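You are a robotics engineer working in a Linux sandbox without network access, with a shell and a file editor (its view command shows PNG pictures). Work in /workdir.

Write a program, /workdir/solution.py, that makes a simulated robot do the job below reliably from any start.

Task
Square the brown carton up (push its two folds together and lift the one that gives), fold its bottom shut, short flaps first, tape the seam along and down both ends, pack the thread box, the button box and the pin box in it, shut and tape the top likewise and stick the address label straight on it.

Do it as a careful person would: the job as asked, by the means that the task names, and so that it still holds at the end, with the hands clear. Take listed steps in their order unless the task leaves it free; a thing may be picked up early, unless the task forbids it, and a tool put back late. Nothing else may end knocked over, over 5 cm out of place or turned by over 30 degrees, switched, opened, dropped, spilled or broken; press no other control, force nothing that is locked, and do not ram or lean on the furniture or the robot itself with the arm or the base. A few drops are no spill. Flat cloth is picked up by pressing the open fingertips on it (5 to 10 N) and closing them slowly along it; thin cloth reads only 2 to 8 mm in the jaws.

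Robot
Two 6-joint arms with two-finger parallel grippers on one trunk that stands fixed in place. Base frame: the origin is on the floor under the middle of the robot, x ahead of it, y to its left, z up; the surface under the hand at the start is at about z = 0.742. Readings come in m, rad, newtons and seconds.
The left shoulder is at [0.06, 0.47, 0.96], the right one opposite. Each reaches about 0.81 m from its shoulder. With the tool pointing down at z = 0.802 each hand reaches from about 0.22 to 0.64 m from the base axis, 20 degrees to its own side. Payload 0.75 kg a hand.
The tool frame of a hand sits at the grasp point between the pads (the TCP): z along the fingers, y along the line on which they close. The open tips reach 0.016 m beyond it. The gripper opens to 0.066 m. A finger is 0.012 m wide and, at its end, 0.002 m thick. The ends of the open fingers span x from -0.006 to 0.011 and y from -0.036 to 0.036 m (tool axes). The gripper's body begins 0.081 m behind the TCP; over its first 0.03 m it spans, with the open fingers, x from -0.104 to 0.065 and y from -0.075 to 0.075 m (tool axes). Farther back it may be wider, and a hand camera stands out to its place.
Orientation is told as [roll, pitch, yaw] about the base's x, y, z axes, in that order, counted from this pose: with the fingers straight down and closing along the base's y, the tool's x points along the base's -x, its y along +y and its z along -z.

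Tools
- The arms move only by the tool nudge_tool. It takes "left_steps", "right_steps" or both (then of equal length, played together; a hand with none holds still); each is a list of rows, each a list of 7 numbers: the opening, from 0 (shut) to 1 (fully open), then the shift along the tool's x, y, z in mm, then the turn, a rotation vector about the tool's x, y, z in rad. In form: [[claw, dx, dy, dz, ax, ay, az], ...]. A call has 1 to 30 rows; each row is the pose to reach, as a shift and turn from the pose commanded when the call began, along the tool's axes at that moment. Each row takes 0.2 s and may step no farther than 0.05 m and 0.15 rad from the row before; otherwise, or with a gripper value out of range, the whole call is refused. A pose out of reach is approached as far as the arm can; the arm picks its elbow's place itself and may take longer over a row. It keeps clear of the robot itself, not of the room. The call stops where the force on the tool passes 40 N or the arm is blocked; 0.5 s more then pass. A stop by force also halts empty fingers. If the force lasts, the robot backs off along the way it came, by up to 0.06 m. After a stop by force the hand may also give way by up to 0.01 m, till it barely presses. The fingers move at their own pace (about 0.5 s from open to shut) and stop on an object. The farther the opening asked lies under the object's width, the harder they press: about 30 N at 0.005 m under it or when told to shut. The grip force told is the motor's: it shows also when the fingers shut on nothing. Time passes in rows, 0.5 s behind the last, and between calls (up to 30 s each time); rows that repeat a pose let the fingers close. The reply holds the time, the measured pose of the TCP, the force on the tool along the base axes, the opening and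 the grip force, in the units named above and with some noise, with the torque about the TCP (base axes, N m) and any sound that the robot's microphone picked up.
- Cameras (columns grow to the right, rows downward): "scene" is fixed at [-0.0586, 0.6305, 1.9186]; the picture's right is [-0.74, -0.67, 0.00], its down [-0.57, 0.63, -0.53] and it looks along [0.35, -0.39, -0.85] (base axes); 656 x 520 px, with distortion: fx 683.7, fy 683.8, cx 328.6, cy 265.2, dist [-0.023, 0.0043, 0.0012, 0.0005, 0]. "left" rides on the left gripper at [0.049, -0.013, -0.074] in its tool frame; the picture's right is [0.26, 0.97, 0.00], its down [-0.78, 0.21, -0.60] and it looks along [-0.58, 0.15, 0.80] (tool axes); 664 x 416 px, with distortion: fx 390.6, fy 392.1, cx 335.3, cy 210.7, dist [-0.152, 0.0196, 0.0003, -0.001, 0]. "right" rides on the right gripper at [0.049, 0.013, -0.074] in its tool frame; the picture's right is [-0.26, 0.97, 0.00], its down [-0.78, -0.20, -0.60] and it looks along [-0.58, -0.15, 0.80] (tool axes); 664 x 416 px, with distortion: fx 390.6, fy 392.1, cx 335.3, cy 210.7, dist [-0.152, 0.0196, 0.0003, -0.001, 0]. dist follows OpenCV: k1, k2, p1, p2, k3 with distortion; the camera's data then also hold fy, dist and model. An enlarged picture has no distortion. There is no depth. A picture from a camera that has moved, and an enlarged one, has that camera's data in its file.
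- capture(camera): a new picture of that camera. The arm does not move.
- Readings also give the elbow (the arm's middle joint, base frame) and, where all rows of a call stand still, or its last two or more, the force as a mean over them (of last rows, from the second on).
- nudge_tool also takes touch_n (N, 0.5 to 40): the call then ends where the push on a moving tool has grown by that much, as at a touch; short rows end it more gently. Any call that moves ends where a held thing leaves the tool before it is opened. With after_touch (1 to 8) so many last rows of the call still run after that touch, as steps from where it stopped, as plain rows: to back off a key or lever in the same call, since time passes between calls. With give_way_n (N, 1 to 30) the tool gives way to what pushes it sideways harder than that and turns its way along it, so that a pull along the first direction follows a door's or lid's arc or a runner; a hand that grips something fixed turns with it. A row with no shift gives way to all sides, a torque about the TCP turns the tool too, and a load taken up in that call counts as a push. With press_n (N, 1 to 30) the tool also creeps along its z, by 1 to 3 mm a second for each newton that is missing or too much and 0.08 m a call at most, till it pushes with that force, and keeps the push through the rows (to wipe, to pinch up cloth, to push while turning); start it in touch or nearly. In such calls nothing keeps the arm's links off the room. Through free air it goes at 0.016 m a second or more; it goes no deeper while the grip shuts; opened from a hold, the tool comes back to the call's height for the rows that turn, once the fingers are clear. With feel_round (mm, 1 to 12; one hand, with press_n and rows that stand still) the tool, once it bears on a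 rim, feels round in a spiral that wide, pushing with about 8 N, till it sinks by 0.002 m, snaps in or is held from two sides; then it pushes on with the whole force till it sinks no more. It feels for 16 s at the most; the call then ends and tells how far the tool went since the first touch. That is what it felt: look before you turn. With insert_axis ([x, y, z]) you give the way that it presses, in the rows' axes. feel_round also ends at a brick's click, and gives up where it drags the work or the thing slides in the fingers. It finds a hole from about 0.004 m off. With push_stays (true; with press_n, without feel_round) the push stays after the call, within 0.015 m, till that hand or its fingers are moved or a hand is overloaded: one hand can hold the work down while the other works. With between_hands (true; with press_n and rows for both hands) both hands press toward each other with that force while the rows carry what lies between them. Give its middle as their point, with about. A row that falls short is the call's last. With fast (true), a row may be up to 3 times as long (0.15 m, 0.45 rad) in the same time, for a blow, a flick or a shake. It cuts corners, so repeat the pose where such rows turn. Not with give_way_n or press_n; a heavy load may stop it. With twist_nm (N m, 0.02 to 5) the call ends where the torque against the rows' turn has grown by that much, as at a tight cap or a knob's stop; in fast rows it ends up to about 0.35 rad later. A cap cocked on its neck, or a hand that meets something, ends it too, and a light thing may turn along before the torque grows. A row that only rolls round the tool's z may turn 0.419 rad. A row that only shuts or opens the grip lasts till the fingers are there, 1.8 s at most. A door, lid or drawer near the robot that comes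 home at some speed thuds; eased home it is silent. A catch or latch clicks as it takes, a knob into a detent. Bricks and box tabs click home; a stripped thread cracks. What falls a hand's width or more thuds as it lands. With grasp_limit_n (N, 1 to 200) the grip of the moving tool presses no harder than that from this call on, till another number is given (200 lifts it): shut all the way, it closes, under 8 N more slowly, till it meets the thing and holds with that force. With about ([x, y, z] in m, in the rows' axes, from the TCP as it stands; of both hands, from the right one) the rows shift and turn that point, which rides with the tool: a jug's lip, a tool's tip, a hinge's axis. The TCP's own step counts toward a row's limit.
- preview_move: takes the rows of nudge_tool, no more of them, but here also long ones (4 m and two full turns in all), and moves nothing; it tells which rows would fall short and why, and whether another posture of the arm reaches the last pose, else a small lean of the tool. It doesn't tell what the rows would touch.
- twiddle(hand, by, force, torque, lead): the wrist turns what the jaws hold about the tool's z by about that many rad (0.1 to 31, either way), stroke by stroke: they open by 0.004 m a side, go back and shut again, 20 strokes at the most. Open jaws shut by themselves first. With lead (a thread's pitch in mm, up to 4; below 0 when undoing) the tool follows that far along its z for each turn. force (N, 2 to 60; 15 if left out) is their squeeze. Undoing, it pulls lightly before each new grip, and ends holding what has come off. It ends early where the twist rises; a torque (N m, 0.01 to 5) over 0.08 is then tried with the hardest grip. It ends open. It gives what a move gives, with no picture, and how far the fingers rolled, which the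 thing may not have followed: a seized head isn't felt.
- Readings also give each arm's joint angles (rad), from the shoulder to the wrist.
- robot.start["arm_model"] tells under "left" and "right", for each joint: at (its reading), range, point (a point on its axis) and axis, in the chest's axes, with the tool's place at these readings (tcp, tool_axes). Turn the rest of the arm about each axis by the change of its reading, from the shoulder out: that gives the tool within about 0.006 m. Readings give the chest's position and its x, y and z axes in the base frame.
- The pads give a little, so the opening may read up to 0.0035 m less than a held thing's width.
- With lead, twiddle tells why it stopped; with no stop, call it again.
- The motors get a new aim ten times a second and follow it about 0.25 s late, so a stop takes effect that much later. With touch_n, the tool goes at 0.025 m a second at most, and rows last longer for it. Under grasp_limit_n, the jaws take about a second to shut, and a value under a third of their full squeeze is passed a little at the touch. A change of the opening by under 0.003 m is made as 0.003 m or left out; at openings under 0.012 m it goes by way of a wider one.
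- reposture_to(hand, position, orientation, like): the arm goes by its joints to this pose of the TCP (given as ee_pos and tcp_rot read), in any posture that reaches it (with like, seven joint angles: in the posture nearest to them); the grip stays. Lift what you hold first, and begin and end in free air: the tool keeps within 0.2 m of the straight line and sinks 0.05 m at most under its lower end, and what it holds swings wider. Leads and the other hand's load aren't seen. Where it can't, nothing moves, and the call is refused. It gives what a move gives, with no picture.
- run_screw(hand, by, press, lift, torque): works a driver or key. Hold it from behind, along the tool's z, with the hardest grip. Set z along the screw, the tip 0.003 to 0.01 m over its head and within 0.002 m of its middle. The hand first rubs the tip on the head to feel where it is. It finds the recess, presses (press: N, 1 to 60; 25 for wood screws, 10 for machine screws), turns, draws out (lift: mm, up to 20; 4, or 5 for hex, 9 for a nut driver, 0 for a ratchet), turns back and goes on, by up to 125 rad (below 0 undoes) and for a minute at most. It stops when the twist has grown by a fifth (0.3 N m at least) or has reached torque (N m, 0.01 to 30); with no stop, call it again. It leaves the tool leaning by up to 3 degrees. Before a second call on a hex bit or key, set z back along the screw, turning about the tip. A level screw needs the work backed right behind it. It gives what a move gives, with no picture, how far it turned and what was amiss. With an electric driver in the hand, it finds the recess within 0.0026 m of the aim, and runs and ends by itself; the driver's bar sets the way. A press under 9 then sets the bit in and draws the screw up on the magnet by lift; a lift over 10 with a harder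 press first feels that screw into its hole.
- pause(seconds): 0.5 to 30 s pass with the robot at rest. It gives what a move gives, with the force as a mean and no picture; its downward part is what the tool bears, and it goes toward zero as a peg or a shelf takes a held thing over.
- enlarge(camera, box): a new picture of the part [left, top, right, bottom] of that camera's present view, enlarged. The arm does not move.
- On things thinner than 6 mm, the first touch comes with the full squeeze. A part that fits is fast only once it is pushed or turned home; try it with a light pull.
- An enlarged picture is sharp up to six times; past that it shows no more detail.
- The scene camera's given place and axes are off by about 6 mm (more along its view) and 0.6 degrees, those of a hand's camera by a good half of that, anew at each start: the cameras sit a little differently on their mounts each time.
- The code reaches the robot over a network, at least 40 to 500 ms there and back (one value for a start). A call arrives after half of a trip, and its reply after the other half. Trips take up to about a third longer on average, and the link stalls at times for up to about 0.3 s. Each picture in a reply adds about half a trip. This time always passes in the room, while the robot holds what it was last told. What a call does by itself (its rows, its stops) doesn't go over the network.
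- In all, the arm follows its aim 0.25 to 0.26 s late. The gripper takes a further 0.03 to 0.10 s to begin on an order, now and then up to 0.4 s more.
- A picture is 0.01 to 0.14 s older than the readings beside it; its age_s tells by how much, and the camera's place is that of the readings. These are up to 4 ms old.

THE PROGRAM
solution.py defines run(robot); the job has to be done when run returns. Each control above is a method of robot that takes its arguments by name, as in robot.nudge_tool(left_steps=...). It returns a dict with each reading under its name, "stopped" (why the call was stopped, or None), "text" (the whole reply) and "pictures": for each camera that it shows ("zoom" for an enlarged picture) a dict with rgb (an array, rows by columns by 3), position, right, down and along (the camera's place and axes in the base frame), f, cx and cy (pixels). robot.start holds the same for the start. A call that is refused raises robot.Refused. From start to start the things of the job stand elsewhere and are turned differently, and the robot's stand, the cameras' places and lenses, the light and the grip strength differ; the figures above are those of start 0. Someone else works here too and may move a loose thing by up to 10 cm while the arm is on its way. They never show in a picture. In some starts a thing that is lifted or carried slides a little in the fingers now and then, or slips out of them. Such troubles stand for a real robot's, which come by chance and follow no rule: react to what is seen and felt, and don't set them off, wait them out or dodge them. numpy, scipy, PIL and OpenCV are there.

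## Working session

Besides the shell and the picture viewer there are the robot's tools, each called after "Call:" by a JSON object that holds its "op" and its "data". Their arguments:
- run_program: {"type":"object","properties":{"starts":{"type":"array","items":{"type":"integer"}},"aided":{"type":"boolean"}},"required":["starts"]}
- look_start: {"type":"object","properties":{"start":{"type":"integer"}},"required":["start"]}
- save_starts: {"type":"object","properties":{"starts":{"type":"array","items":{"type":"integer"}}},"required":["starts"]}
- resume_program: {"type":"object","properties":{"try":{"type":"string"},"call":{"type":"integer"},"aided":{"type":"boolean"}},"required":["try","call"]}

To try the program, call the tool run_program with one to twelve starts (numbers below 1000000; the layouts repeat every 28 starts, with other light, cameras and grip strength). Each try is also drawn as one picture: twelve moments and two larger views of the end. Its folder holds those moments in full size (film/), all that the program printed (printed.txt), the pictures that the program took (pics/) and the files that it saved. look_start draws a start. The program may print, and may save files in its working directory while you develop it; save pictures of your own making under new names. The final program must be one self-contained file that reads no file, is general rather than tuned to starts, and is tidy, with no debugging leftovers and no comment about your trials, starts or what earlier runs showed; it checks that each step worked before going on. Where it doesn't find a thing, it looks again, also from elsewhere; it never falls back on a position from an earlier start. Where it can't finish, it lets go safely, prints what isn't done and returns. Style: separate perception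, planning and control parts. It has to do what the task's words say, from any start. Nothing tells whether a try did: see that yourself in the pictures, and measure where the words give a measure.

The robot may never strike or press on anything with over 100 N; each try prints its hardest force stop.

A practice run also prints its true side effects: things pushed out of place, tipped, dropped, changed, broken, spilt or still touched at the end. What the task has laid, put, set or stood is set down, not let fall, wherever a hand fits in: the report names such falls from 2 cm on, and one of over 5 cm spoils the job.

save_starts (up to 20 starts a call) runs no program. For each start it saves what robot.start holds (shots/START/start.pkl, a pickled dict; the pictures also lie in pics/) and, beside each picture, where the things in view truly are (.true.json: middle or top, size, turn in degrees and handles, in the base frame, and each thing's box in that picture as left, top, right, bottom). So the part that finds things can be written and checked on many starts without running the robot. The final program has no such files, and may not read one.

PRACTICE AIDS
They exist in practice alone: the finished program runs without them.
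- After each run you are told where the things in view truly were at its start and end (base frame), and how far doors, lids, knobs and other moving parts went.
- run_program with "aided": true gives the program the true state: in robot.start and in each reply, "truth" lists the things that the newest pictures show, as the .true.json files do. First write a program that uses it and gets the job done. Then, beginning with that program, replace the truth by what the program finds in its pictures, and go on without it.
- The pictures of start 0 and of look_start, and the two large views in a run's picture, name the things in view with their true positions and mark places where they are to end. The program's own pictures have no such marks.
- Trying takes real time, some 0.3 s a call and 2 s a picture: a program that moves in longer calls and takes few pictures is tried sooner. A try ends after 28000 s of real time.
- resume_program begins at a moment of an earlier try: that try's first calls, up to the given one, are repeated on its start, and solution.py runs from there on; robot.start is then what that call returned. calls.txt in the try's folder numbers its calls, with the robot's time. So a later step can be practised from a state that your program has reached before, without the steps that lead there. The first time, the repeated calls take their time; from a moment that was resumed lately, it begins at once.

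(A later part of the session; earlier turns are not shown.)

```bash
cd /workdir && cat src/82_square.py src/84_close.py
```

```text
def take_box(place, name, along, tilts):
    """Grips a box with the left hand and lifts it off the table."""
    arms, hand = place.arms, place.arms[LEFT]
    for _ in range(6):
        size = box_extent(name, place.things[name])
        path, _ = easiest(LEFT, box_grasps(place.things[name], size, along, tilts),
                          Obstacles(place.blocks(("table", "mat", name))))
        place.travel(LEFT, path[0])
        path = last_look(place, name, [place.view(LEFT), place.close_view(path[1].p, 0.12)], path)
        if not path:
            continue
        above, goal = path
        arms.move({LEFT: goal.by(0.03 * Z)})
        arms.settle(LEFT)
        arms.move({LEFT: goal}, step=0.01)
        arms.grip(LEFT, 0.0, hold=6, grasp_limit_n=12)
        gripped = hand.pose
        with suppress(Stopped):
            arms.move({LEFT: goal.by(0.018 * Z, grip=0.0)}, step=0.008)
        arms.grip(LEFT, 0.0, hold=2)
        if abs(hand.opening - size[1]) < 0.005:
            hand.hold(name, place.things.pop(name).carried(gripped, hand.pose), box_balls(name))
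            return
        if hand.opening > 0.012:
            arms.move({LEFT: [goal.by(grip=0.0), goal, goal]}, step=0.008)
        arms.move({LEFT: above}, step=0.015)
        place.tumbled.add(name)
    raise Trouble(f"the {name} could not be picked up")


def set_box_down(place, keep_clear):
    """Sets the box in the left hand down on the table, away from the given balls."""
    arms, hand = place.arms, place.arms[LEFT]
    name = hand.holding
    goal = plan_parking(hand, keep_clear, Obstacles(place.blocks(("table", "mat"))),
                        place.things["mat"])
    place.travel(LEFT, goal.by(0.018 * Z), room=0.004)
    arms.move({LEFT: goal.by(0.001 * Z)}, step=0.008)
    arms.grip(LEFT, 1.0)
    place.put_down(LEFT)
    arms.shift(LEFT, 0.07 * Z)
    locate(place, name, [place.view(LEFT), place.close_view(goal.p, 0.12)])


def carton_views(place, radius=0.25):
    carton = place.things[CARTON]
    return [place.close_view(carton.edge_points(slice(None)).mean(0), radius)] + [place.view(side) for side in SIDES]


def slide_flat(place, target):
    """Presses on the flat carton with both hands and slides it toward the target."""
    arms, carton = place.arms, place.things[CARTON]
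    paths, end = plan_slide(carton, target, place.fixed(boxes=True), 6)
    for side in SIDES:
        place.rest(side, around(carton.p, 0.2))
    for side, path in paths.items():
        place.travel(side, path[0].by(0.05 * Z, push=ZERO))
    if has_moved(place, CARTON, carton_views(place), 0.01):
        return
    arms.move({side: [path[0].by(0.012 * Z, push=ZERO), path[0]] for side, path in paths.items()}, step=0.012)
    arms.move(paths, step=0.012, hold=2)
    arms.move({side: [path[-1].by(push=ZERO), path[-1].by(0.08 * Z, push=ZERO)] for side, path in paths.items()})
    for side in SIDES:
        place.rest(side, around(carton.p, 0.2))
    place.things[CARTON] = end
    locate(place, CARTON, carton_views(place))


def lay_out(place):
    """Makes room, and slides the flat carton to where both hands can get at its folds."""
    mat = place.things["mat"]
    for _ in range(14):
        carton = place.things[CARTON]
        target = plan_flat_place(carton, place.fixed(), mat)
        costs = [flat_place_cost(spot, place.fixed(), mat) for spot in (carton, target)]
        print("lay out", carton.p.round(3), heading(carton.u), target.p.round(3), heading(target.u), costs)
        if costs[0] < costs[1] + 0.25:
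            target = carton
        needed = room_needed(carton, target)
        in_the_way = [name for name in BOX_SIZES if name in place.things
                      and Obstacles(place.things[name].blocks()).gap(*needed) < 0.008]
        if place.arms[LEFT].holding:
            set_box_down(place, needed)
        elif in_the_way:
            name = max(in_the_way, key=lambda name: place.things[name].p[1])
            take_box(place, name, 0.0, (0, 10, 20))
            set_box_down(place, needed)
        elif target is carton:
            return
        else:
            slide_flat(place, target)
    raise Trouble("the flat carton could not be slid to a place with room to square it up")


def track(place, views, loose=(), guesses=()):
    """Follows the opened carton in the views; tells whether they leave no doubt of it."""
    carton, fit = track_carton([place.things[CARTON], *guesses], views, place.others(CARTON), loose)
    print("track", carton.centre.round(3), round(heading(carton.u)), carton.joints[:5].round(), round(float(fit), 2))
    if fit > 0.35:
        place.things[CARTON] = carton
    return fit > 0.35


def spot_carton(place, guesses=()):
    """Finds the opened carton anywhere in the scene camera's view, before the hands move."""
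    carton, fit = search_carton([place.things[CARTON], *guesses], place.view("scene"),
                                place.others(CARTON))
    print("spot", carton.centre.round(3), round(heading(carton.u)), carton.R[2, 2].round(1), round(float(fit), 2))
    if fit > 0.3:
        place.things[CARTON] = carton


def inspect(place, loose=(), guesses=()):
    """Looks at the opened carton with the scene camera and each free hand; gives the views."""
    for ahead, aside in ((0.35, 0.5), (0.8, 0.15), (0.0, 0.9)):
        centre = place.things[CARTON].centre
        views = [place.look(side, centre, 0.15, vec(ahead, sign * aside, -1), 0.34)
                 for side, sign in zip(SIDES, (-1, 1)) if not place.arms[side].holding]
        views.insert(0, place.close_view(centre, 0.26))
        if track(place, views, loose, guesses):
            return views
        spot_carton(place, guesses)
    raise Trouble("the carton does not look as it should")


def carton_has_moved(place, tolerance=0.004):
    """A last look, with the hands in their places, at whether the carton is where it was."""
    before = place.things[CARTON]
    if not track(place, carton_views(place, 0.26)):
        inspect(place)
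        return True
    return apart(before, place.things[CARTON]) > tolerance


def feel_for_folds(place, rises):
    """Sets the shut tips against the folds of the flat carton, so high above the mat."""
    arms, carton = place.arms, place.things[CARTON]
    spots = {side: beside_fold(side, carton, place.things["mat"]) for side in SIDES}
    arms.move({side: goal.by(0.011 * Z) for side, (goal, _) in spots.items()})
    arms.settle(*SIDES)
    folds, heights = at_folds(carton, 2, 0, 0, 24, -0.002), {}
    for side, (goal, ground) in spots.items():
        touch = arms.feel(side, -Z)
        if touch is None or abs(touch[2] - goal.p[2]) > 0.006:
            raise Trouble("a hand did not come down on the table beside its fold")
        heights[side] = touch[2] + MAT_Z - ground + rises[side]
        arms.move({side: Goal(vec(*goal.p[:2], heights[side] + 0.002))})
    arms.move({side: Goal(vec(*folds[side].p[:2], heights[side])) for side in SIDES}, step=0.003)
    for side in SIDES:
        arms.level(side, heights[side])


def prise_open(place, rises):
    """Pushes the folds of the flat carton together and lifts the one that gives.

    The push grows until the folds come nearer; gives how much stiffer than usual they are.
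    """
    arms, carton = place.arms, place.things[CARTON]
    feel_for_folds(place, rises)
    left, right, u = arms[LEFT].aim, arms[RIGHT].aim, carton.u
    stages = [{LEFT: left.by(push=squeeze * u), RIGHT: right.by(lift * Z, push=-squeeze * u)}
              for squeeze, lift in PRISING]
    arms.move(both(stages[:1]), hold=1)
    span = norm(arms[RIGHT].tips - arms[LEFT].tips)
    if abs(span - LENGTH - WIDTH) < 0.012:
        arms.move(both(stages[1:]), step=0.002)
        for squeeze in np.arange(PRISING[-1][0], min(hardest_squeeze(carton), 24), 2):
            goals = at_folds(carton, OPENING[0][0], 0, squeeze, OPENING[0][3])
            goals[LEFT] = left.by(push=goals[LEFT].push)
            arms.move(goals, step=0.003, hold=2)
            closer = span - norm(arms[RIGHT].tips - arms[LEFT].tips)
            print("prise", squeeze, round(span, 4), round(closer, 4))
            if closer > 0.025:
                break
            if closer > 0.0058:
                return (squeeze / PRISING[-1][0]) ** 0.7
    arms.move(both([stages[0], {LEFT: left, RIGHT: right}]), step=0.006)
    raise Trouble("the fold did not give")


def square_up(place, rises):
    """Opens the carton past square, so that it springs back to square."""
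    arms, carton = place.arms, place.things[CARTON]
    flat = carton.corner_angle < 12
    stages = [stage for stage in OPENING[1:] + OVERFOLDING if stage[0] > carton.corner_angle]
    tilt = 24 if flat else stages[0][3]
    ready = at_folds(carton, carton.corner_angle, 0, 0, tilt, 0.007 if flat else 0.02)
    place.take_places({side: goal.by(0.05 * Z) for side, goal in ready.items()})
    if has_moved(place, CARTON, carton_views(place)) if flat else carton_has_moved(place):
        return
    if flat:
        place.stiffness = prise_open(place, rises)
    else:
        arms.move(both([ready, at_folds(carton, carton.corner_angle, 0, 3, tilt)]), step=0.008)
    arms.move(both([at_folds(carton, corner, lift, place.stiffness * squeeze, tilt)
                    for corner, lift, squeeze, tilt in stages]), step=0.008)
    arms.wait(10)
    arms.move(both([at_folds(carton, *stage) for stage in LAYING_BACK]), step=0.008)
    away = at_folds(carton, *AWAY)
    arms.move({side: [goal.by(0.01 * Z), goal.by(0.06 * Z)] for side, goal in away.items()},
              step=0.015)
    place.things[CARTON] = carton.with_joints(0, 88)
    inspect(place, loose=(0,))


def closing_place(place, top):
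    return plan_closing_place(place.fixed(boxes=True), place.fixed(without=GUN),
                              place.things["mat"], top)


def stand_up(place):
    """Takes the lying carton by its upper wall and stands it on its top flaps."""
    arms, hand, carton = place.arms, place.arms[LEFT], place.things[CARTON]
    target, path, _ = plan_standing_up(carton, closing_place(place, False),
                                       place.fixed(boxes=True), place.things["mat"])
    entry, carrying = path[:len(STANDING_ENTRY)], path[len(STANDING_ENTRY):]
    place.rest(RIGHT, around(target.top, 0.15))
    place.travel(LEFT, entry[0])
    if carton_has_moved(place, 0.006):
        return
    arms.settle(LEFT)
    arms.move({LEFT: entry[1:]}, step=0.015)
    arms.grip(LEFT, 0.0, grasp_limit_n=200)
    standing, place.carton_before = target.with_joints(0, carton.corner_angle), [carton]
    place.things[CARTON] = standing.at(standing.p + target.centre - standing.centre)
    arms.move({LEFT: carrying[:-1]}, step=0.02, restarts=1)
    if hand.pose[0][2] - hand.aim.p[2] < 0.008:
        arms.settle(LEFT)
    arms.lower(LEFT, carrying[-1])
    arms.grip(LEFT, 0.4)
    p, R = carrying[-1][:2]
    arms.move({LEFT: [Goal(point, within_reach(LEFT, point, turn(target.v, -lean) @ R, ZERO))
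                      for point, lean in ((p + max(0.04, hand.aim.p[2] - p[2]) * Z, 14),
                                          (p + 0.11 * Z, 28))]})
    spot_carton(place, [carton])
    inspect(place, loose=(0,), guesses=[carton])
    place.carton_before = []
def fold_flaps(place, short):
    """Folds a pair of the upper flaps farther than they are to stay, as they spring back."""
    arms, carton = place.arms, place.things[CARTON]
    paths, count, cost = folding_paths(carton, short, place.fixed())
    print("fold", cost)
    place.take_places({side: path[0] for side, path in paths.items()})
    if carton_has_moved(place):
        return
    arms.settle(*SIDES)
    arms.move({side: path[1:count] for side, path in paths.items()}, step=0.01)
    arms.wait(15)
    arms.move({side: path[count:] for side, path in paths.items()}, step=0.02)
    pair = SHORT_FLAPS if short else LONG_FLAPS
    joints = carton.joints.copy()
    joints[list(pair)] = 85 if short else 52
    place.things[CARTON] = carton.at(joints=joints)
    inspect(place, loose=pair)


def note_gun(hand, gun):
    hand.hold(GUN, gun, GUN_BALLS)
    hand.load, hand.load_centre = GUN_MASS, hand.held.p
    hand.tool_point, hand.upright = hand.held.point(ROLLER), hand.held.R[:, 2]


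def measure_gun(place, views):
    """Finds how the gun lies in the right hand; tells whether it is fit for taping."""
    hand = place.arms[RIGHT]
    if abs(hand.opening - HANDLE_WIDTH) > 0.006:
        return False
    expected = hand.held.carried(HOME, hand.pose)
    gun, fit = fit_held_gun(expected, hand.pose, views, list(place.things.values()))
    print("gun", round(float(fit), 2), (expected.R.T @ (gun.point(ROLLER) - expected.point(ROLLER)) * 1000).round(), np.degrees(rotvec(expected.R.T @ gun.R)).round())
    if fit < 0.3:
        return False
    note_gun(hand, gun)
    return norm(rotvec(hand.held.R @ HANGING_GUN.R.T)) < np.radians(14)


def gun_views(place):
    return [place.view(RIGHT), place.close_view(place.things[GUN].point(GUN_GRASP), 0.22)]


def swing_gun(place, angle):
    """Swings the gun about its roll, where it lies."""
    arms, gun = place.arms, place.things[GUN]
    path = easiest(RIGHT, gun_swings(gun, angle), place.fixed(without=GUN))[0]
    place.take_places({RIGHT: path[0]})
    path = last_look(place, GUN, gun_views(place), path)
    if not path:
        return
    arms.move({RIGHT: path[0]})
    arms.settle(RIGHT)
    arms.move({RIGHT: path[1:3]}, step=0.01, hold=1)
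    arms.move({RIGHT: path[3:]}, step=0.008)
    place.things[GUN] = swung(gun, angle)
    locate(place, GUN, gun_views(place))


def take_gun(place):
    """Grips the gun by its handle; lifted, it swings down until it bears on the palm."""
    arms, hand, gun = place.arms, place.arms[RIGHT], place.things[GUN]
    angle = plan_gun_swing(gun, place.fixed(without=GUN))
    if angle:
        if place.gun_heading is None:
            place.gun_heading = heading(gun.R[:, 0])
        swing_gun(place, angle)
        return
    path = easiest(RIGHT, gun_grasps(gun), place.fixed(without=GUN))[0]
    place.take_places({RIGHT: path[0]})
    path = last_look(place, GUN, gun_views(place), path)
    if not path:
        return
    goal, gun = path[1], place.things[GUN]
    arms.move({RIGHT: goal.by(0.025 * Z)})
    arms.settle(RIGHT)
    arms.move({RIGHT: goal}, step=0.01)
    arms.grip(RIGHT, 0.0, hold=6, grasp_limit_n=SWINGING_GRIP)
    if abs(hand.opening - HANDLE_WIDTH) > 0.006:
        raise Trouble("the fingers missed the handle of the gun")
    lift = gun_lift(goal, gun, place.fixed(without=GUN))
    if place.gun_home is None:
        place.gun_lift, place.gun_home = lift, gun
    del place.things[GUN]
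    hand.hold(GUN, HANGING_GUN.carried(HOME, hand.pose), GUN_BALLS)
    arms.move({RIGHT: lift[1]}, step=0.008, restarts=2)
    hand.load, hand.load_centre = GUN_MASS, vec(0.05, 0, 0.03)
    arms.move({RIGHT: lift[2:]}, step=0.005, restarts=2)


def put_gun(place):
    """Lays the gun down where it was taken from; it swings back as its roller meets the table."""
    arms, hand = place.arms, place.arms[RIGHT]
    home, down, low, high = place.gun_lift
    place.travel(RIGHT, high)
    hand.tool_point = None
    arms.move({RIGHT: low}, step=0.01, restarts=2)
    arms.move({RIGHT: down}, step=0.005, restarts=2)
    hand.load = 0.0
    arms.move({RIGHT: home}, step=0.008, restarts=2)
    hand.let_go()
    place.things[GUN], place.gun_home = place.gun_home, None
    arms.grip(RIGHT, 0.6)
    arms.shift(RIGHT, 0.08 * Z)
    locate(place, GUN, gun_views(place))


def bear_down(place, path, force):
    """Brings the left hand down along a path to the top of the carton, and keeps it pressed."""
    arms, goal = place.arms, path[-1]
    arms.settle(LEFT)
    arms.move({LEFT: [goal.by(0.025 * Z), goal.by(push=-5 * Z), goal.by(push=-force * Z)]}, step=0.01)
    print("bear", (arms[LEFT].pose[0] - goal.p).round(4))
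    if abs(arms[LEFT].pose[0][2] - goal.p[2]) > 0.008:
        raise Trouble("the left hand did not come to rest on the shut flaps")


def lift_off(place):
    """Lifts the left hand off the carton; its tips are drawn back first, as they may have sunk in."""
    aim = place.arms[LEFT].aim
    back, share = unit(-aim.R[:, 2] * vec(1, 1, 0)), norm(aim.push) / 16
    place.arms.move({LEFT: [aim.by(by * back, push=share * (pull * back - down * Z))
                            for by, pull, down in EASING_OFF]}, step=0.002, hold=1)
    place.arms.shift(LEFT, 0.06 * Z)


def shove_within_reach(place, costs):
    """Presses on the shut carton and slides it, if the next step is too hard where it stands."""
    for _ in range(3):
        carton = place.things[CARTON]
        shift = plan_shove(carton, costs, place.fixed(boxes=True), place.fixed(without=GUN),
                           place.things["mat"])
        print("shove", shift)
        if shift is None:
            return
        hold = easiest(LEFT, seam_holds(carton), place.fixed())[0]
        place.rest(RIGHT, around(carton.top, 0.15))
        place.travel(LEFT, hold[0])
        if not carton_has_moved(place):
            bear_down(place, hold, 10)
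            place.arms.move({LEFT: [hold[1].by(shift, push=force * unit(shift) - 10 * Z)
                                    for force in (4, 0)]}, step=0.005)
            lift_off(place)
            place.things[CARTON] = carton.at(carton.p + shift)
            inspect(place)


def roll(place, stages, hold=0):
    """Takes the gun through stages of the taping; gives the sounds that it made."""
    arms, heard = place.arms, len(place.arms.sounds)
    arms.move({RIGHT: taping_path(place.things[CARTON], arms[RIGHT].held, stages)},
              step=0.006, spin=0.05, hold=hold, restarts=1)
    return arms.sounds[heard:]


def start_strip(place):
    """Rolls tape up the far end and on to the long flaps, which the left hand holds shut."""
    arms, hand, carton = place.arms, place.arms[RIGHT], place.things[CARTON]
    note_gun(hand, hand.held.carried(HOME, hand.pose))
    arms.grip(RIGHT, 0.0, grasp_limit_n=200)
    hold = easiest(LEFT, seam_holds(carton), place.fixed())[0]
    place.take_places({LEFT: hold[0], RIGHT: taping_path(carton, hand.held, TAPE_NEAR)[0]})
    if carton_has_moved(place):
        return False
    bear_down(place, hold, 16)
    place.things[CARTON] = place.things[CARTON].with_joints(UPPER, 90, 90, 90, 90)
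    if not measure_gun(place, [place.view(LEFT), place.close_view(hand.point() + 0.07 * Z, 0.2)]):
        raise Trouble("the gun is not in the hand as it should be")
    roll(place, TAPE_NEAR[1:])
    arms.settle(RIGHT, tolerance=0.003)
    roll(place, TAPE_UP, hold=2)
    for stages in (TAPE_OVER, TAPE_IN):
        roll(place, stages)
        arms.settle(RIGHT, tolerance=0.004)
    roll(place, TAPE_ON)
    return True


def run_strip(place):
    lift_off(place)
    hold = easiest(LEFT, side_holds(place.things[CARTON]), place.fixed())[0]
    place.travel(LEFT, hold[0])
    bear_down(place, hold, 16)
    roll(place, TAPE_ALONG)


def press_on_end(place):
    """Presses the roller on the near end somewhat harder than the tape needs to unwind.

    Pressed there, the gun turns in the fingers and prises them open. Gives the force, and how
    much lower the roller then is than the hand's pose tells.
    """
    hand, carton = place.arms[RIGHT], place.things[CARTON]
    along, above, rise, _, down = TAPE_PRESS[0]
    opening, sunk, heard = hand.opening, 0.004, []
    for force in END_PRESSES:
        unwinding = "rip" in heard
        heard += roll(place, [(along, above + 0.85 * sunk, rise, force, down)])
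        beyond = (hand.point() - carton.top) @ carton.u + ROLLER_AT_END
        sunk = 0.004 + 1.1 * max(beyond, 0)
        if force >= 5 and unwinding or force >= 8 and hand.opening - opening > 0.003:
            break
    return force, sunk


def end_strip(place):
    """Rolls the tape down the near end, and tilts the gun until its teeth cut it."""
    roll(place, TAPE_OFF)
    place.arms.settle(RIGHT, tolerance=0.004)
    force, sunk = press_on_end(place)
    along, _, rise, _, down = TAPE_PRESS[0]
    roll(place, [(along, sunk - TAPE_TAIL, rise, force, down)])
    for rise in (44, 52, 60, 68):
        if "snap" in roll(place, [(along, sunk - TAPE_TAIL, rise, min(force, 7), 0)]):
            break
    roll(place, TAPE_AWAY[:2])
    lift_off(place)
    place.rest(LEFT, around(place.things[CARTON].top, 0.15))
    roll(place, TAPE_AWAY[2:])


def tape_is_on(place):
    """Looks at the seam and both ends of the carton."""
    carton = place.things[CARTON]
    views = [place.look(side, carton.top + sign * 0.09 * carton.u, 0.06, -sign * carton.u - 1.2 * Z, 0.22)
             for side, sign in zip(SIDES, (-1, 1))]
    for side in SIDES:
        place.rest(side, around(carton.top, 0.15))
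    views.insert(0, place.close_view(carton.centre, 0.2))
    if not track(place, views):
        views += inspect(place)
    marks = tape_marks(place.things[CARTON], views)
    print("tape", marks.round(2))
    return not (marks < 0.08).any()
```

```bash
cd /workdir && cat src/80_survey.py && grep -n "def share_in_carton" -A28 src/35_shapes.py && cat dev/ed.py && cat dev/harness.py
```

```text
# ======================================================================================
# The job
# ======================================================================================

MIDDLE = vec(0.43, 0.03, MAT_Z)
WHOLE_TABLE = (0.2, 0.75, -0.6, 0.65)
LOOKS = (vec(0.3, 0, -1), vec(0.2, 0.7, -1), vec(0.9, 0, -1), vec(0.2, -0.6, -1))


def calibrate(place):
    """Finds the mat, and from pictures of it the errors of both arms and all cameras."""
    for side in SIDES:
        place.rest(side, around(MIDDLE, 0.2))
    shots = [place.shoot("scene")]
    view = View(shots[0].picture, shots[0].balls)
    mat = sightings(Thing(MAT_SHAPE, MIDDLE, LEVEL), [view], WHOLE_TABLE, (-8, 0, 8))[0]
    mat = refine(mat, [view], (0.02, 0.02, 0, 0, 0, 5))
    poster = find_poster(mat, view)
    place.fixtures["poster"] = poster_block(poster) if poster else backdrop(mat.p[0] + 0.17)
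    shots.append(place.shoot_closely(mat.p, 0.24))
    for attempt in range(3):
        for side in SIDES:
            for goal in plan_calibration(place.arms[side], mat, place.obstacles(side), 8, attempt):
                place.travel(side, goal)
                shots.append(place.shoot(side))
            place.rest(side, around(mat.p, 0.2))
        calibration = Calibration(mat)
        cameras = [shot.camera for shot in calibration.fit(shots)]
        if min(map(cameras.count, SIDES)) >= 6 and "scene" in cameras:
            break
        mat = calibration.mat
    else:
        raise Trouble("the pictures of the mat do not agree with one another")
    place.calibration = calibration
    for side in SIDES:
        place.arms.calibrate(side, calibration.offsets(side))
    place.things["mat"] = calibration.mat


def scan(place):
    """Views of the whole table from the scene camera and both hands."""
    middle = place.things["mat"].p
    for side in SIDES:
        place.rest(side, around(middle, 0.2))
    views = [place.view("scene")] + [place.close_view(middle + y * Y, 0.25) for y in (-0.35, 0, 0.35)]
    for (side, y), x in itertools.product(zip(SIDES, (0.35, -0.33)), (-0.06, 0.14)):
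        if not place.arms[side].holding:
            views.append(place.look(side, middle + vec(x, y, 0.02), 0.15, LOOKS[0], 0.33))
    return views


def recognise(place, name, views):
    """A thing's likeliest place in the views, and whether they leave no doubt of it."""
    kind, others, fits = KINDS[name], place.others(name), []
    if name in place.things:
        fits.append(best_fit([place.things[name]], views, others))
    if not fits or fits[0][1] < kind.least:
        thing, fit = find(kind, views, WHOLE_TABLE, others)
        fits.append((right_way_round(thing, views) if name == CARTON else thing, fit))
        if name in place.tumbled and name in BOX_SIZES:
            fits.append(find(on_its_side(name), views, WHOLE_TABLE, others))
    thing, fit = max(fits, key=lambda entry: entry[1] - 0.05 * (entry is not fits[0]))
    print("recognise", name, thing.p.round(3), round(heading(thing.R[:, 0])), [round(float(f[1]), 2) for f in fits])
    return thing, fit >= kind.least


def locate(place, name, views):
    """Finds a thing on the table in the views; failing that, looks again from elsewhere."""
    radius = KINDS[name].radius
    thing, sure = recognise(place, name, views)
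    for attempt in range(2 * len(LOOKS)):
        if sure:
            break
        if attempt % len(LOOKS) == 2:
            views = scan(place)
            place.tumbled.add(name)
        else:
            side = LEFT if thing.p[1] > 0 else RIGHT
            views = [place.look(side, thing.p, radius, LOOKS[attempt % len(LOOKS)], 0.2 + radius / 2),
                     place.close_view(thing.p, radius + 0.1)] + views[:1] * (attempt > 0)
        thing, sure = recognise(place, name, views)
    if not sure:
        raise Trouble(f"the {name} is not to be found")
    place.things[name] = thing
    return thing


def find_lost(place, names):
    """Looks for those of the named things that are neither in a hand nor at a known place."""
    for name in names:
        if name not in (*place.things, *(place.arms[side].holding for side in SIDES)):
            place.tumbled.add(name)
            locate(place, name, scan(place))


def has_moved(place, name, views, tolerance=0.004):
    """Looks whether a thing still lies where it was taken to lie."""
    before = place.things[name]
    after = locate(place, name, views)
    return norm(after.p - before.p) > tolerance or abs(turned_by(name, before, after)) > 7


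def turned_by(name, before, after):
    return wrap(heading(after.R[:, 0]) - heading(before.R[:, 0]), KINDS[name].period)


def last_look(place, name, views, path):
    """A path to a thing, shifted to where the views show it; None if it has moved far."""
    before = place.things[name]
    if has_moved(place, name, views, 0.01):
        return None
    after = place.things[name]
    change = turn(Z, turned_by(name, before, after))
    return [goal._replace(p=after.p + change @ (goal.p - before.p), R=change @ goal.R)
            for goal in path]


def survey(place):
    views, doubtful = scan(place), []
    for name in KINDS:
        thing, sure = recognise(place, name, views)
        if sure:
            place.things[name] = thing
        else:
            doubtful.append(name)
    for name in doubtful:
        locate(place, name, views)
    del place.fixtures["clutter"]
190:def share_in_carton(carton, name, view):
191-    """How much of a box's top the view shows inside the open carton; thin fringes don't count."""
192-    size, colour, cell = BOX_SIZES[name], BOX_SHAPES[name].colours[0], 0.0025
193-    along, across = np.meshgrid(np.arange(-0.095, 0.096, cell), np.arange(-0.065, 0.066, cell))
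194-    points = carton.centre + np.stack([along, across, 0 * along - 0.012], -1) @ carton.R.T
195-    mask = (view.read(view.colour(colour), view.project(points)) > 0.5).astype(np.uint8)
196-    for operation, width in ((cv2.MORPH_CLOSE, 3), (cv2.MORPH_OPEN, 5)):
197-        mask = cv2.morphologyEx(mask, operation, np.ones((width, width), np.uint8))
198-    return mask.sum() * cell ** 2 / (size[0] * size[1])
199-
200-
201-def tape_marks(carton, views):
202-    """By how much the middle is warmer in colour than the sides: up the near end, along the seam
203-    and down the far end. NaN where no view shows it."""
204-    end = LENGTH / 2 + CARD
205-    stations = ([(-end, z, -X) for z in (-0.024, -0.012)]
206-                + [(x, CARD / 2, Z) for x in np.linspace(-0.085, 0.085, 6)]
207-                + [(end, z, X) for z in (-0.012, -0.024)])
208-    marks = np.full(len(stations), np.nan)
209-    for view, (index, (x, z, out)) in itertools.product(views, enumerate(stations)):
210-        points = carton.top + np.array([(x, y, z) for y in (-0.05, -0.04, -0.009, 0.009, 0.04, 0.05)]) @ carton.R.T
211-        pixels = view.project(points[None])
212-        if unit(view.position - points[2]) @ carton.R @ out > 0.25 and view.clear(pixels).all():
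213-            warmth = view.read(view.warmth, pixels)[0]
214-            marks[index] = np.fmax(marks[index], warmth[2:4].min() - np.median(warmth[[0, 1, 4, 5]]))
215-    return marks
216-
217-
218-def slit_darkness(carton, views):
"""sub(file, old, new); fn(file, name, newsrc) replaces a top-level def"""
import re,glob
def path(k): return glob.glob(f'/workdir/src/{k}*.py')[0]
def sub(k,old,new,n=1):
    p=path(k); s=open(p).read(); assert s.count(old)>=1,(k,old); assert n!=1 or s.count(old)==1,('many',k,old); open(p,'w').write(s.replace(old,new))
def fn(name,new):
    for p in glob.glob('/workdir/src/*.py'):
        s=open(p).read(); m=re.search(rf'^def {name}\(.*?(?=^\n\n\S|\Z)',s,re.S|re.M)
        if m:
            t=new.strip('\n')+'\n'
            open(p,'w').write(s[:m.start()]+t+s[m.end():] if new.strip() else (s[:m.start()]+s[m.end():].lstrip('\n')).rstrip('\n')+'\n'); return
    raise KeyError(name)
"""dev wrapper: logs, stores every shot with truth, checkpoints. solution.py: from harness import *; def run(robot): play(robot,[steps],ckpt)"""
import sys,os,io,pickle,time,traceback; sys.path.insert(0,'/workdir/dev')
import build; sol=build.load()
from sol import *
np.set_printoptions(precision=4,suppress=True,linewidth=220)
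LOG=None; G=dict(n=0,truth={},t0=time.time(),place=None)
def log(*a):
    global LOG
    LOG=LOG or open('log.txt','a',buffering=1); print(f"[{G['n']}]",*a,file=LOG)
sol.print=log
def shapes():
    d={k:v for k,v in vars(sol).items() if isinstance(v,Shape)}; d.update(BOX_SHAPES); return d
def dump(o,f):
    ids={id(v):k for k,v in shapes().items()}
    class P(pickle.Pickler):
        def persistent_id(s,x): return 'robot' if isinstance(x,Proxy) else ids.get(id(x)) if isinstance(x,Shape) else None
    P(f).dump(o)
def undump(f,robot=None):
    class U(pickle.Unpickler):
        def persistent_load(s,k): return robot if k=='robot' else shapes()[k]
    return U(f).load()
class Proxy:
    def __init__(s,r): s.r=r; s.start=r.start; s.Refused=r.Refused; G['truth']={t['name']:t for t in r.start.get('truth',[])}
    def __getattr__(s,name):
        if name.startswith('__'): raise AttributeError(name)
        def f(**k):
            try: r=getattr(s.r,name)(**k)
            except s.Refused as e: log('REFUSED',name,str(e)[:150]); raise
            G['n']+=1
            if 'time_s' in r: G['last']=r
            if r.get('pictures'): G['seen']={t['name']:t for t in r.get('truth',[])}; G['truth'].update(G['seen'])
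            if r.get('stopped') or 'out of reach' in r.get('text',''): log('!!',r.get('stopped') or [l for l in r['text'].split('\n') if 'out of reach' in l][0][:170])
            if r.get('heard'): log('heard',r['heard'])
            return r
        return f
_shoot=Workplace.shoot
def shoot(s,camera,box=None):
    sh=_shoot(s,camera,box); pic=dict(sh.picture); pic['rgb']=cv2.imencode('.png',pic['rgb'])[1]
    with open('shots.pkl','ab') as f: dump(dict(n=G['n'],shot=sh._replace(picture=pic),truth=G.get('seen',{}),things=dict(s.things),hands={h:s.arms[h].pose for h in SIDES}),f)
    return sh
Workplace.shoot=shoot
def load_shots(run):
    out=[]; f=open(f'/workdir/runs/{run}/shots.pkl','rb')
    while True:
        try: d=undump(f)
        except EOFError: return out
        out.append(d)
def decoded(d): return d['shot']._replace(picture=dict(d['shot'].picture,rgb=cv2.imdecode(d['shot'].picture['rgb'],1)))
def save(place,name):
    with open(name+'.pkl','wb') as f: dump((G['n'],G['truth'],place),f)
    log('CKPT',name,f"t={G.get('last',{}).get('time_s',0):.0f} real={time.time()-G['t0']:.0f} cpu={time.process_time():.0f}")
def restore(path,robot=None):
    G['n'],G['truth'],place=undump(open(f'/workdir/runs/{path}.pkl','rb'),robot); return place
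def show(place,tag='',*hs):
    o=tag
    for h in hs or SIDES:
        H=place.arms[h]; p,R=H.pose; o+=f" |{h[0]} {(p*1000).round().astype(int)} e{np.round((p-H.aim.p)*1000).astype(int)} r{np.round(np.degrees(rotvec(R@H.aim.R.T))).astype(int)} F{H.force.round().astype(int)} g{H.opening*1000:.0f}"
    log(o)
def play(robot,steps,ckpt=None):
    r=Proxy(robot); place=restore(ckpt,r) if ckpt else Workplace(r); G['place']=place
    if ckpt:
        was=[place.arms[h].read[0] for h in SIDES]; place.arms._note(robot.start)
        if max(norm(place.arms[h].read[0]-w) for h,w in zip(SIDES,was))>.012: log('REPLAY DIVERGED'); return
    for i,s in enumerate(steps):
        try: s(place)
        except Trouble as e: log('TROUBLE',s.__name__,e,[f'{f.name}:{f.lineno}' for f in traceback.extract_tb(e.__traceback__)][1:]); save(place,'trouble'); return
        except Exception: log(traceback.format_exc()[-1200:]); return
        save(place,G.get('names',{}).get(i,s.__name__))
def truth_things():
    import layouts; return layouts.from_truth(G['truth'])
def joints(tag=''):
    T=G.get('seen',{}); c=T.get('brown carton')
    log('   true',tag,' '.join(f"{''.join(w[0] if w!='back' else 'K' for w in n.split()[2:])}={t['now']:.0f}" for n,t in sorted(T.items()) if 'now' in t and 'carton' in n and abs(t['now'])>.9 and 'back wall' not in n),(c['centre'],c['yaw'],c['tilt']) if c else '')
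def errors(place):
    T=G['truth']; o=''
    for k,n,off,da in ((CARTON,'brown carton',ZERO,0),(GUN,'blue tape gun',vec(.037,.0075,0),0),(FEEDER,'address label',ZERO,90),*((b,b,ZERO,0) for b in BOX_SIZES)):
        if k in place.things and n in T:
            t=place.things[k]; o+=f" {k.split()[0]} {((t.p-vec(*T[n]['centre'])-turn(Z,T[n]['yaw'])@off)*1000).round().astype(int)[:2]}{wrap(heading(t.R[:,0])-T[n]['yaw']-da,KINDS[k].period):.0f}"
    log('   errors',o)

def true_carton():
    T=G['truth']; W=[vec(*T[k]['centre']) for k in ('brown carton','brown carton back wall') if k in T]; return (np.mean(W,0).round(3),T['brown carton']['yaw'])
_track=sol.track
def track(*a,**k):
    r=_track(*a,**k); joints(str(true_carton())); return r
sol.track=track
def named(name,f): g=lambda p:f(p); g.__name__=name; return g

def true_gun():
    t=G.get('seen',{}).get('blue tape gun'); return t
_roll=sol.roll
def roll(place,stages,hold=0):
    r=_roll(place,stages,hold); spy(place,stages[-1]); return r
sol.roll=roll
def spy(place,tag):
    c=place.things[CARTON]; H=place.arms[RIGHT]; o=''
    if G.get('spy'):
        place.shoot_closely(H.point(),.1); g=H.held.carried(HOME,H.pose); T=G['seen']
        if 'blue tape gun' in T: t=gun_truth(T['blue tape gun'],g.R); o=f"true {(c.R.T@(t.point(ROLLER)-c.top)*1000).round()} rot {np.degrees(rotvec(g.R.T@t.R)).round(1)} {T.get('brown carton',{}).get('centre')}"
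    log('  roll',tag,'at',(c.R.T@(H.point()-c.top)*1000).round(),o,'F',(c.R.T@H.force).round(),'g',round(H.opening*1000,1),'q2',H.q[2].round(2))
_settle=Arms.settle
def settle(s,*sides,**k):
    n=G['n']; e0=[(s[h].point()-s[h].point(s[h].aim[:2]))*1000 for h in sides]; _settle(s,*sides,**k)
    if G.get('spy'): log('  settle',G['n']-n,[(a.round(),((s[h].point()-s[h].point(s[h].aim[:2]))*1000).round()) for a,h in zip(e0,sides)])
Arms.settle=settle
def gun_truth(t,R):
    c=vec(*t['centre']); h=vec(*t['handles'][0])-c
    def f(x):
        Q=rot(x)@R; g=Q[:,0]
        return np.r_[(Q@[-.094,-.0175,0]-h)/.001,(Q[2,2]-np.cos(np.radians(t['tilt'])))/.01,g@turn(Z,t['yaw'])[:,1]/.01,x/.5]
    Q=rot(least_squares(f,np.zeros(3)).x)@R; return Thing(GUN_SHAPE,c+Q@vec(.037,.0075,0),Q)
_send=Arms._send
def send(s,rows,options):
    before={h:s[h].read_q.copy() for h in rows}
    try: _send(s,rows,options)
    except Trouble as e: show(G['place'],'STOP '+str(e)[:40],*rows); raise
    finally: note_move(s,rows,options,before)
def note_move(s,rows,options,before):
    with open('moves.pkl','ab') as f:
        for h,row in rows.items():
            H=s[h]; qs=[nearest_form(posture(h,c.p,c.R),H.read_q) for c in row[-3:]]
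            pickle.dump(dict(n=G['n'],side=h,sent=qs,read=H.read_q,before=before[h],rub=H.rubbing,load=H.load,centre=H.load_centre,push=H.aim.push,bias=H.bias,step=H.in_step,opt=bool(options),off=H.offsets,aim=H.aimed_q),f)
Arms._send=send

ALL=[named(f'{i}',s) for i,(s,_) in enumerate(STEPS)]
def full(robot,ckpt=None,upto=99): play(robot,ALL[int(ckpt.split('/')[1])+1 if ckpt else 0:upto],ckpt)
def peek(place,tag,c):
    place.shoot_closely(c.top,.2); T=G['seen']; o=f'{tag}'
    for s in SIDES:
        H=place.arms[s]; o+=f" |{s[0]} {(c.R.T@(H.tips-c.top)*1000).round().astype(int)} lag{(c.R.T@(H.pose[0]-H.aim.p)*1000).round().astype(int)} F{(c.R.T@H.force).round().astype(int)} g{H.opening*1000:.0f}"
    W=[vec(*T[k]['centre']) for k in ('brown carton','brown carton back wall') if k in T]
    if len(W)==2: o+=f" carton {(c.R.T@(np.mean(W,0)-c.centre)*1000).round().astype(int)}"
    log(o,' '.join(f"{''.join(w[0] if w!='back' else 'K' for w in n.split()[2:])}={t['now']:.0f}" for n,t in sorted(T.items()) if 'now' in t and 'flap' in n and abs(t['now'])>.9))
```

```bash
cd /workdir && cat src/55_paths.py
```

```text
# ======================================================================================
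# Planning: the paths of the hands for each step, and the places to work at
# ======================================================================================

def strain(paths, obstacles, cargo=None, room=0.02):
    """0 for paths that are easy and clear when played together, 1 or more if they are not safe."""
    margins, balls = [], []
    for side, path in paths.items():
        q = joint_path(side, np.array([goal.p for goal in path]),
                       np.array([goal.R for goal in path]))
        if np.isnan(q).any():
            return 20.0
        balls.append(Chain(side, q).balls(max(goal.grip for goal in path), cargo))
        margins += [joint_room(q).min() / 0.15, (q[:, 2].min() - 0.4) / 0.25,
                    (np.abs(q[:, 4]).min() - 0.08) / 0.22, obstacles.gap(*balls[-1]).min() / room]
    if len(balls) == 2:
        margins.append((gap_between(*balls).min() + 0.004) / 0.015)
    return min(20.0, (np.maximum(1 - np.array(margins), 0) ** 2).sum())


def both(pairs):
    """Turns a list of goals for both hands into a path for each hand."""
    return {side: [pair[side] for pair in pairs] for side in SIDES}


def easiest(side, paths, obstacles, cargo=None, beside=None, room=0.02):
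    """The least strained of the paths, which come in order of preference, and its strain.

    beside is the path that the other hand follows at the same time.
    """
    best, least, other = None, np.inf, {OTHER[side]: beside} if beside else {}
    for rank, path in enumerate(paths):
        if 0.02 * rank >= least:
            break
        cost = strain({side: path, **other}, obstacles, cargo, room) + 0.02 * rank
        if cost < least:
            best, least = path, cost
    return best, least


def footprint(thing, height=0.01):
    """Small balls along the outline of a thing's solids on the table."""
    points = thing.edge_points(slice(None, None, 3))
    points = points[points[:, 2] < TABLE_Z + 0.08]
    return np.c_[points[:, :2], np.full(len(points), TABLE_Z + height)], np.zeros(len(points))


def glide(a, b, share):
    """The thing a on its way to the place of b, turning about its middle."""
    middle = a.R.T @ (a.edge_points(slice(None)).mean(0) - a.p)
    R = rot(share * rotvec(b.R @ a.R.T)) @ a.R
    return a.at(a.point(middle) + share * (b.point(middle) - a.point(middle)) - R @ middle, R)


# ---- sliding, squaring and standing up the carton ----

CLOSING_PLACE, PACKING_PLACE = vec(0.41, -0.04, -30), vec(0.41, 0.05, -105)
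TIP_RISES = ((0.0015, 0.006), (0.0025, 0.007), (0.0005, 0.005))
PRISING = ((5, 0), (9, 0.003), (12, 0.007), (12, 0.02), (12, 0.035))
WAIST_TORQUE = 9.3
OPENING = ((25, 0, 12, 24), (32, 0, 10, 28), (40, 0, 8, 32), (55, 0, 6, 38), (70, 0, 5, 40))
OVERFOLDING = ((85, 12, 4, 40), (100, 25, 4, 40), (115, 40, 4, 40), (128, 53, 4, 40),
               (138, 63, 4, 40))
STANDING_ENTRY = ((0.105, 25), (0.067, 20), (0.037, 10), (0, 0))
AWAY = (85, 0, 0, 44, 0.03)
LAYING_BACK = ((125, 50, 3, 40), (112, 30, 2, 42), (102, 15, 1, 46), (96, 4, 0, 48), (90, 0, 0, 46))


def at_folds(carton, corner, lift, squeeze, tilt, out=0.0):
    """Both hands' shut tips at the folds, as the carton opens and rolls up by the angle lift."""
    u = carton.u
    pivot = carton.p + LENGTH / 2 * u + 0.012 * carton.R[:, 2]
    arms = {LEFT: LENGTH * blend(-u, Z, lift) - (0.003 + out) * u - CARD * Z,
            RIGHT: WIDTH * blend(u, Z, corner - lift) + (0.003 + out) * u - 0.002 * Z}
    push = squeeze * unit(arms[RIGHT] - arms[LEFT])
    turns = {LEFT: aimed(heading(u), max(tilt, 40), -90), RIGHT: aimed(heading(-u), tilt, 90)}
    return {side: tips_at(pivot + arms[side], turns[side], 0.0, sign * push)
            for side, sign in zip(SIDES, (1, -1))}


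def beside_fold(side, carton, mat):
    """Where a hand's tips stand on the mat or the table, well off its edge; and the height there."""
    for out in (0.007, 0.019):
        goal = at_folds(carton, 2, 0, 0, 24, out)[side]
        tips = goal.p + TIP * goal.R[:, 2]
        beyond = (np.abs((tips - mat.p) @ mat.R)[:2] - MAT_HALF).max()
        if abs(beyond) > 0.006:
            break
    ground = MAT_Z if beyond < 0 else TABLE_Z
    return goal.by((ground - tips[2]) * Z), ground


def standing_up_paths(carton, target):
    """Ways to take the lying carton by its upper wall and stand it up.

    The hand levels out as it slides over the flap, so that it keeps clear of the robot's stand.
    """
    w = carton.R[:, 2]
    roof = carton.p + WIDTH * blend(carton.u, carton.v, carton.corner_angle) + CARD / 2 * Z
    R = target.R @ carton.R.T
    for spot, swing, roll, hover in itertools.product((-0.04, -0.06, -0.02, 0.01), (0, 6), (1, -1),
                                                      (0.05, 0.025)):
        inward = blend(-w, carton.u, swing)
        point = roof + spot * carton.u + 0.033 * w
        entry = [tips_at(point - back * inward, axes_from(blend(inward, -Z, pitch), roll * Z),
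                         0.5, ZERO) for back, pitch in STANDING_ENTRY]
        lifted = entry[-1].by(0.07 * Z, grip=0.0)
        end = Goal(target.centre + R @ (entry[-1].p - carton.centre), R @ lifted.R, 0.0, ZERO)
        yield entry + [lifted, between(lifted, end.by(hover * Z), 0.5).by((0.005 + hover) * Z),
                       end.by(hover * Z), end.by(0.003 * Z)]


def plan_standing_up(carton, wish, obstacles, mat):
    """Where to stand the carton up, at or short of the wished-for place; the path; its strain."""
    plans = []
    for short, angle in ((0, 0), (0.025, 0), (0.05, 0), (0.05, -25), (0.09, -25), (0.13, -40)):
        target = standing_carton(wish.centre + short * bearing(115), heading(wish.u) + angle)
        path, cost = easiest(LEFT, standing_up_paths(carton, target), obstacles)
        plans.append((target, path, cost + 6 * short + standing_cost(target, obstacles, mat)))
        if cost < 0.5:
            break
    return min(plans, key=lambda plan: plan[2])


def hardest_squeeze(carton):
    """The force between the folds beyond which an arm counts as blocked."""
    return WAIST_TORQUE / max(abs((carton.p - SHOULDER[side]) @ carton.R[:, 2]) for side in SIDES)


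def squaring_paths(carton):
    stages = [(2, 0, 0, 24, 0.012), OPENING[1], OPENING[4], OVERFOLDING[-1], LAYING_BACK[-2], AWAY]
    return both([at_folds(carton, *stage) for stage in stages])


def flat_place_cost(carton, fixed, mat):
    cost = strain(squaring_paths(carton), fixed)
    cost += ramp(fixed.gap(*footprint(carton)), 0.025, 0) ** 2
    if cost < 3:
        standing = standing_carton(CLOSING_PLACE[:2], CLOSING_PLACE[2])
        cost += easiest(LEFT, standing_up_paths(carton.with_joints(0, 88), standing), fixed)[1]
    folds = np.abs(carton.p + np.outer((-0.11, 0.25), carton.u) - mat.p)[:, :2]
    beyond = np.maximum(folds - vec(0.1, 0.19), 0).sum(0)
    return cost + beyond @ vec(8, 1) + 0.15 * max(23 - hardest_squeeze(carton), 0)


def plan_flat_place(carton, fixed, mat):
    """A place for the flat carton, not far from where it lies, at which it can be squared up."""
    trials = [lying_carton(x, y, yaw) for x in np.arange(0.36, 0.57, 0.02)
              for y in np.arange(0.04, 0.27, 0.02) for yaw in range(-110, -59, 10)]

    def effort(trial):
        return (0.5 * norm(trial.p - carton.p) + 0.1 * norm(rotvec(trial.R @ carton.R.T))
                + 0.3 * np.abs(trial.u[0]))

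    best, least = None, np.inf
    for trial in sorted(trials, key=effort):
        if effort(trial) >= least:
            break
        cost = effort(trial) + flat_place_cost(trial, fixed, mat)
        if cost < least and min(fixed.gap(*footprint(glide(carton, trial, share)))
                                for share in (0.25, 0.5, 0.75)) > 0.004:
            best, least = trial, cost
    if best is None:
        raise Trouble("there is no room to square the carton up")
    return best


def plan_slide(carton, target, obstacles, press):
    """Paths on which both hands slide the flat carton all or part of the way; where it gets to."""
    spots = [vec(s, 0.008, w) for s in np.linspace(-0.07, 0.21, 8) for w in (0, -0.04, 0.04, -0.085, 0.085)]
    pairs = sorted(itertools.permutations(range(len(spots)), 2),
                   key=lambda pair: -min(norm(spots[pair[0]] - spots[pair[1]]), 0.25)
                   + abs(spots[pair[0]][2]) + abs(spots[pair[1]][2]))
    for part in (1, 0.6, 0.4, 0.25):
        stages = [glide(carton, target, part * share) for share in np.linspace(0, 1, 5)]
        paths = {}
        for side, (index, spot) in itertools.product(SIDES, enumerate(spots)):
            points = [stage.point(spot) for stage in stages]
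            path = [tips_at(point, aimed(heading(point - SHOULDER[side]), 22), 0.0, -press * Z)
                    for point in points]
            if strain({side: path}, obstacles) < 0.3:
                paths[side, index] = path
        for left, right in pairs:
            if (LEFT, left) in paths and (RIGHT, right) in paths and norm(spots[left] - spots[right]) > 0.17:
                pair = {LEFT: paths[LEFT, left], RIGHT: paths[RIGHT, right]}
                if strain(pair, obstacles) < 0.6:
                    return pair, stages[-1]
    raise Trouble("the hands cannot get at the flat carton")


def room_needed(carton, target):
    """Balls that cover where the flat carton slides and where the left hand works on it."""
    path = squaring_paths(target)[LEFT]
    q = joint_path(LEFT, np.array([goal.p for goal in path]), np.array([goal.R for goal in path]))
    centres, radii = Chain(LEFT, q).balls(0.0)
    swept = [footprint(glide(carton, target, share)) for share in np.linspace(0, 1, 9)]
    return (np.vstack([*centres] + [balls[0] for balls in swept]),
            np.concatenate([radii] * len(q) + [balls[1] for balls in swept]))


# ---- the boxes ----

def box_balls(name):
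    length, width, height = BOX_SIZES[name]
    return np.array([(x, 0, 0, np.hypot(width, height) / 2)
                     for x in np.linspace(-1, 1, 3) * (length - width) / 2])


def box_grasps(box, size, along, tilts):
    """Paths down to a box from either end, to take it so far along from its middle."""
    for tilt, sign in itertools.product(tilts, (1, -1)):
        ahead = sign * box.R[:, 0]
        point = box.p + along * ahead + (size[2] / 2 - 0.016) * Z
        goal = tips_at(point, within_reach(LEFT, point + 0.06 * Z, aimed(heading(ahead), tilt), reach=0.595), 1.0, ZERO)
        yield [goal.by(0.06 * Z), goal]


def plan_parking(hand, keep_clear, obstacles, mat):
    """A goal at which the hand sets the box that it holds down out of the way."""
    box = hand.held.carried(HOME, hand.pose)
    up = max((*box.R.T[1:], *-box.R.T[1:]), key=lambda axis: axis[2])
    box = box.at(R=rot(np.arccos(min(up[2], 1)) * unit(np.cross(up, Z))) @ box.R)
    height = TABLE_Z + box_extent(hand.holding, box)[2] / 2
    trials = [box.at(vec(x, y, height), turn(Z, angle) @ box.R)
              for x in np.arange(mat.p[0] - 0.09, 0.62, 0.025)
              for y in np.arange(0.28, mat.p[1] + 0.54, 0.025) for angle in range(-60, 61, 30)]
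    trials.sort(key=lambda trial: norm(trial.p - box.p) + 0.1 * np.abs(trial.R[1, 0]))
    for room in (0.04, 0.02):
        for trial in trials:
            if min(Obstacles(trial.blocks()).gap(*keep_clear) + 0.015, obstacles.gap(*footprint(trial))) > room:
                R = trial.R @ hand.held.R.T
                goal = Goal(trial.p - R @ hand.held.p, R, 1.0, ZERO)
                if strain({LEFT: [goal.by(0.05 * Z), goal]}, obstacles) < 0.2:
                    return goal._replace(grip=None)
    raise Trouble("there is no room to set a box aside")
```

```bash
cd /workdir && grep -n "BOX_SIZES =" -A12 src/*.py | head -40; grep -n "def on_its_side" -A22 src/*.py; grep -n "LENGTH, WIDTH" src/*.py | head; cat dev/hp.py; cat dev/f.sh; cat dev/S
```

```text
src/35_shapes.py:103:BOX_SIZES = {"thread box": vec(0.105, 0.052, 0.034), "button box": vec(0.082, 0.048, 0.032),
src/35_shapes.py-104-             "pin box": vec(0.072, 0.044, 0.026)}
src/35_shapes.py-105-BOX_SHAPES = {name: box_shape(*size, colour)
src/35_shapes.py-106-              for (name, size), colour in zip(BOX_SIZES.items(), ("green", "purple", "red"))}
src/35_shapes.py-107-
src/35_shapes.py-108-# The gun's frame: origin in the middle of the roll, x toward the roller, z along the roll's axis.
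src/35_shapes.py-109-ROLLER, ROLLER_RADIUS = vec(0.104, -0.058, 0), 0.0125
src/35_shapes.py-110-HANDLE_WIDTH, GUN_MASS = 0.02, 0.45
src/35_shapes.py-111-GUN_Z = TABLE_Z + 0.029
src/35_shapes.py-112-GUN_SHAPE = Shape([
src/35_shapes.py-113-    disc(vec(0, 0), 0.055, (-0.024, 0.024), "tape"),
src/35_shapes.py-114-    disc(vec(0, 0), 0.037, (0.024, 0.025), "blue"),
src/35_shapes.py-115-    slab((-0.191, -0.06), (-0.0355, -0.0145), (-0.0155, 0.0155), "blue"),
src/35_shapes.py:185:def on_its_side(name):
src/35_shapes.py-186-    model = KINDS[name].model.at((TABLE_Z + BOX_SIZES[name][1] / 2) * Z, turn(X, 90))
src/35_shapes.py-187-    return KINDS[name]._replace(model=model)
src/35_shapes.py-188-
src/35_shapes.py-189-
src/35_shapes.py-190-def share_in_carton(carton, name, view):
src/35_shapes.py-191-    """How much of a box's top the view shows inside the open carton; thin fringes don't count."""
src/35_shapes.py-192-    size, colour, cell = BOX_SIZES[name], BOX_SHAPES[name].colours[0], 0.0025
src/35_shapes.py-193-    along, across = np.meshgrid(np.arange(-0.095, 0.096, cell), np.arange(-0.065, 0.066, cell))
src/35_shapes.py-194-    points = carton.centre + np.stack([along, across, 0 * along - 0.012], -1) @ carton.R.T
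src/35_shapes.py-195-    mask = (view.read(view.colour(colour), view.project(points)) > 0.5).astype(np.uint8)
src/35_shapes.py-196-    for operation, width in ((cv2.MORPH_CLOSE, 3), (cv2.MORPH_OPEN, 5)):
src/35_shapes.py-197-        mask = cv2.morphologyEx(mask, operation, np.ones((width, width), np.uint8))
src/35_shapes.py-198-    return mask.sum() * cell ** 2 / (size[0] * size[1])
src/35_shapes.py-199-
src/35_shapes.py-200-
src/35_shapes.py-201-def tape_marks(carton, views):
src/35_shapes.py-202-    """By how much the middle is warmer in colour than the sides: up the near end, along the seam
src/35_shapes.py-203-    and down the far end. NaN where no view shows it."""
src/35_shapes.py-204-    end = LENGTH / 2 + CARD
src/35_shapes.py-205-    stations = ([(-end, z, -X) for z in (-0.024, -0.012)]
src/35_shapes.py-206-                + [(x, CARD / 2, Z) for x in np.linspace(-0.085, 0.085, 6)]
src/35_shapes.py-207-                + [(end, z, X) for z in (-0.012, -0.024)])
src/35_shapes.py:10:LENGTH, WIDTH, HEIGHT, FLAP, CARD = 0.2, 0.14, 0.096, 0.0712, 0.0034
"""hp.py RUN side n0 n1: fingertip positions before/after each move, in the carton's frame of ckpt"""
import sys; sys.path.insert(0,'/workdir/dev')
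from harness import *
run,side,a,b=sys.argv[1],sys.argv[2],int(sys.argv[3]),int(sys.argv[4])
c=[d for d in load_shots(run) if d['n']<=a][-1]['things'][CARTON]
f=open(f'/workdir/runs/{run}/moves.pkl','rb')
while True:
    try: d=pickle.load(f)
    except EOFError: break
    if a<=d['n']<=b and d['side']==side:
        o=''
        for q in (d['before'],d['read']):
            k=Chain(side,q+d['off']); o+=f" {(c.R.T@(k.p+TIP*k.R[:,2]-c.top)*1000).round()} z{(c.R.T@k.R[:,2]).round(2)}"
        print(d['n'],o,d['push'])
f () 
{ 
    awk -F'[][]' -v a=$2 -v b=$3 '$2>=a && $2<=b' runs/$1/log.txt | sed 's/np.float64//g; s/\([0-9]\.[0-9]\{3\}\)[0-9]*/\1/g' | cut -c1-${4:-170}
}
#!/bin/bash
# S RUN [grep -v extra]: compact summary of all starts of a run
for d in runs/$1_start*; do echo "== $(basename $d) $(grep CKPT $d/log.txt | tail -1)"; grep 'Trying\|TROUBLE\|!!\|thud\|Error\|REFUSED\|NOT\|DIVERGED\|MOVED\|WRONG\|label on' $d/log.txt | sed 's/np.float64//g; s/; the commanded pose is now the measured one//' | cut -c1-170 | tail -${2:-8}; done
```

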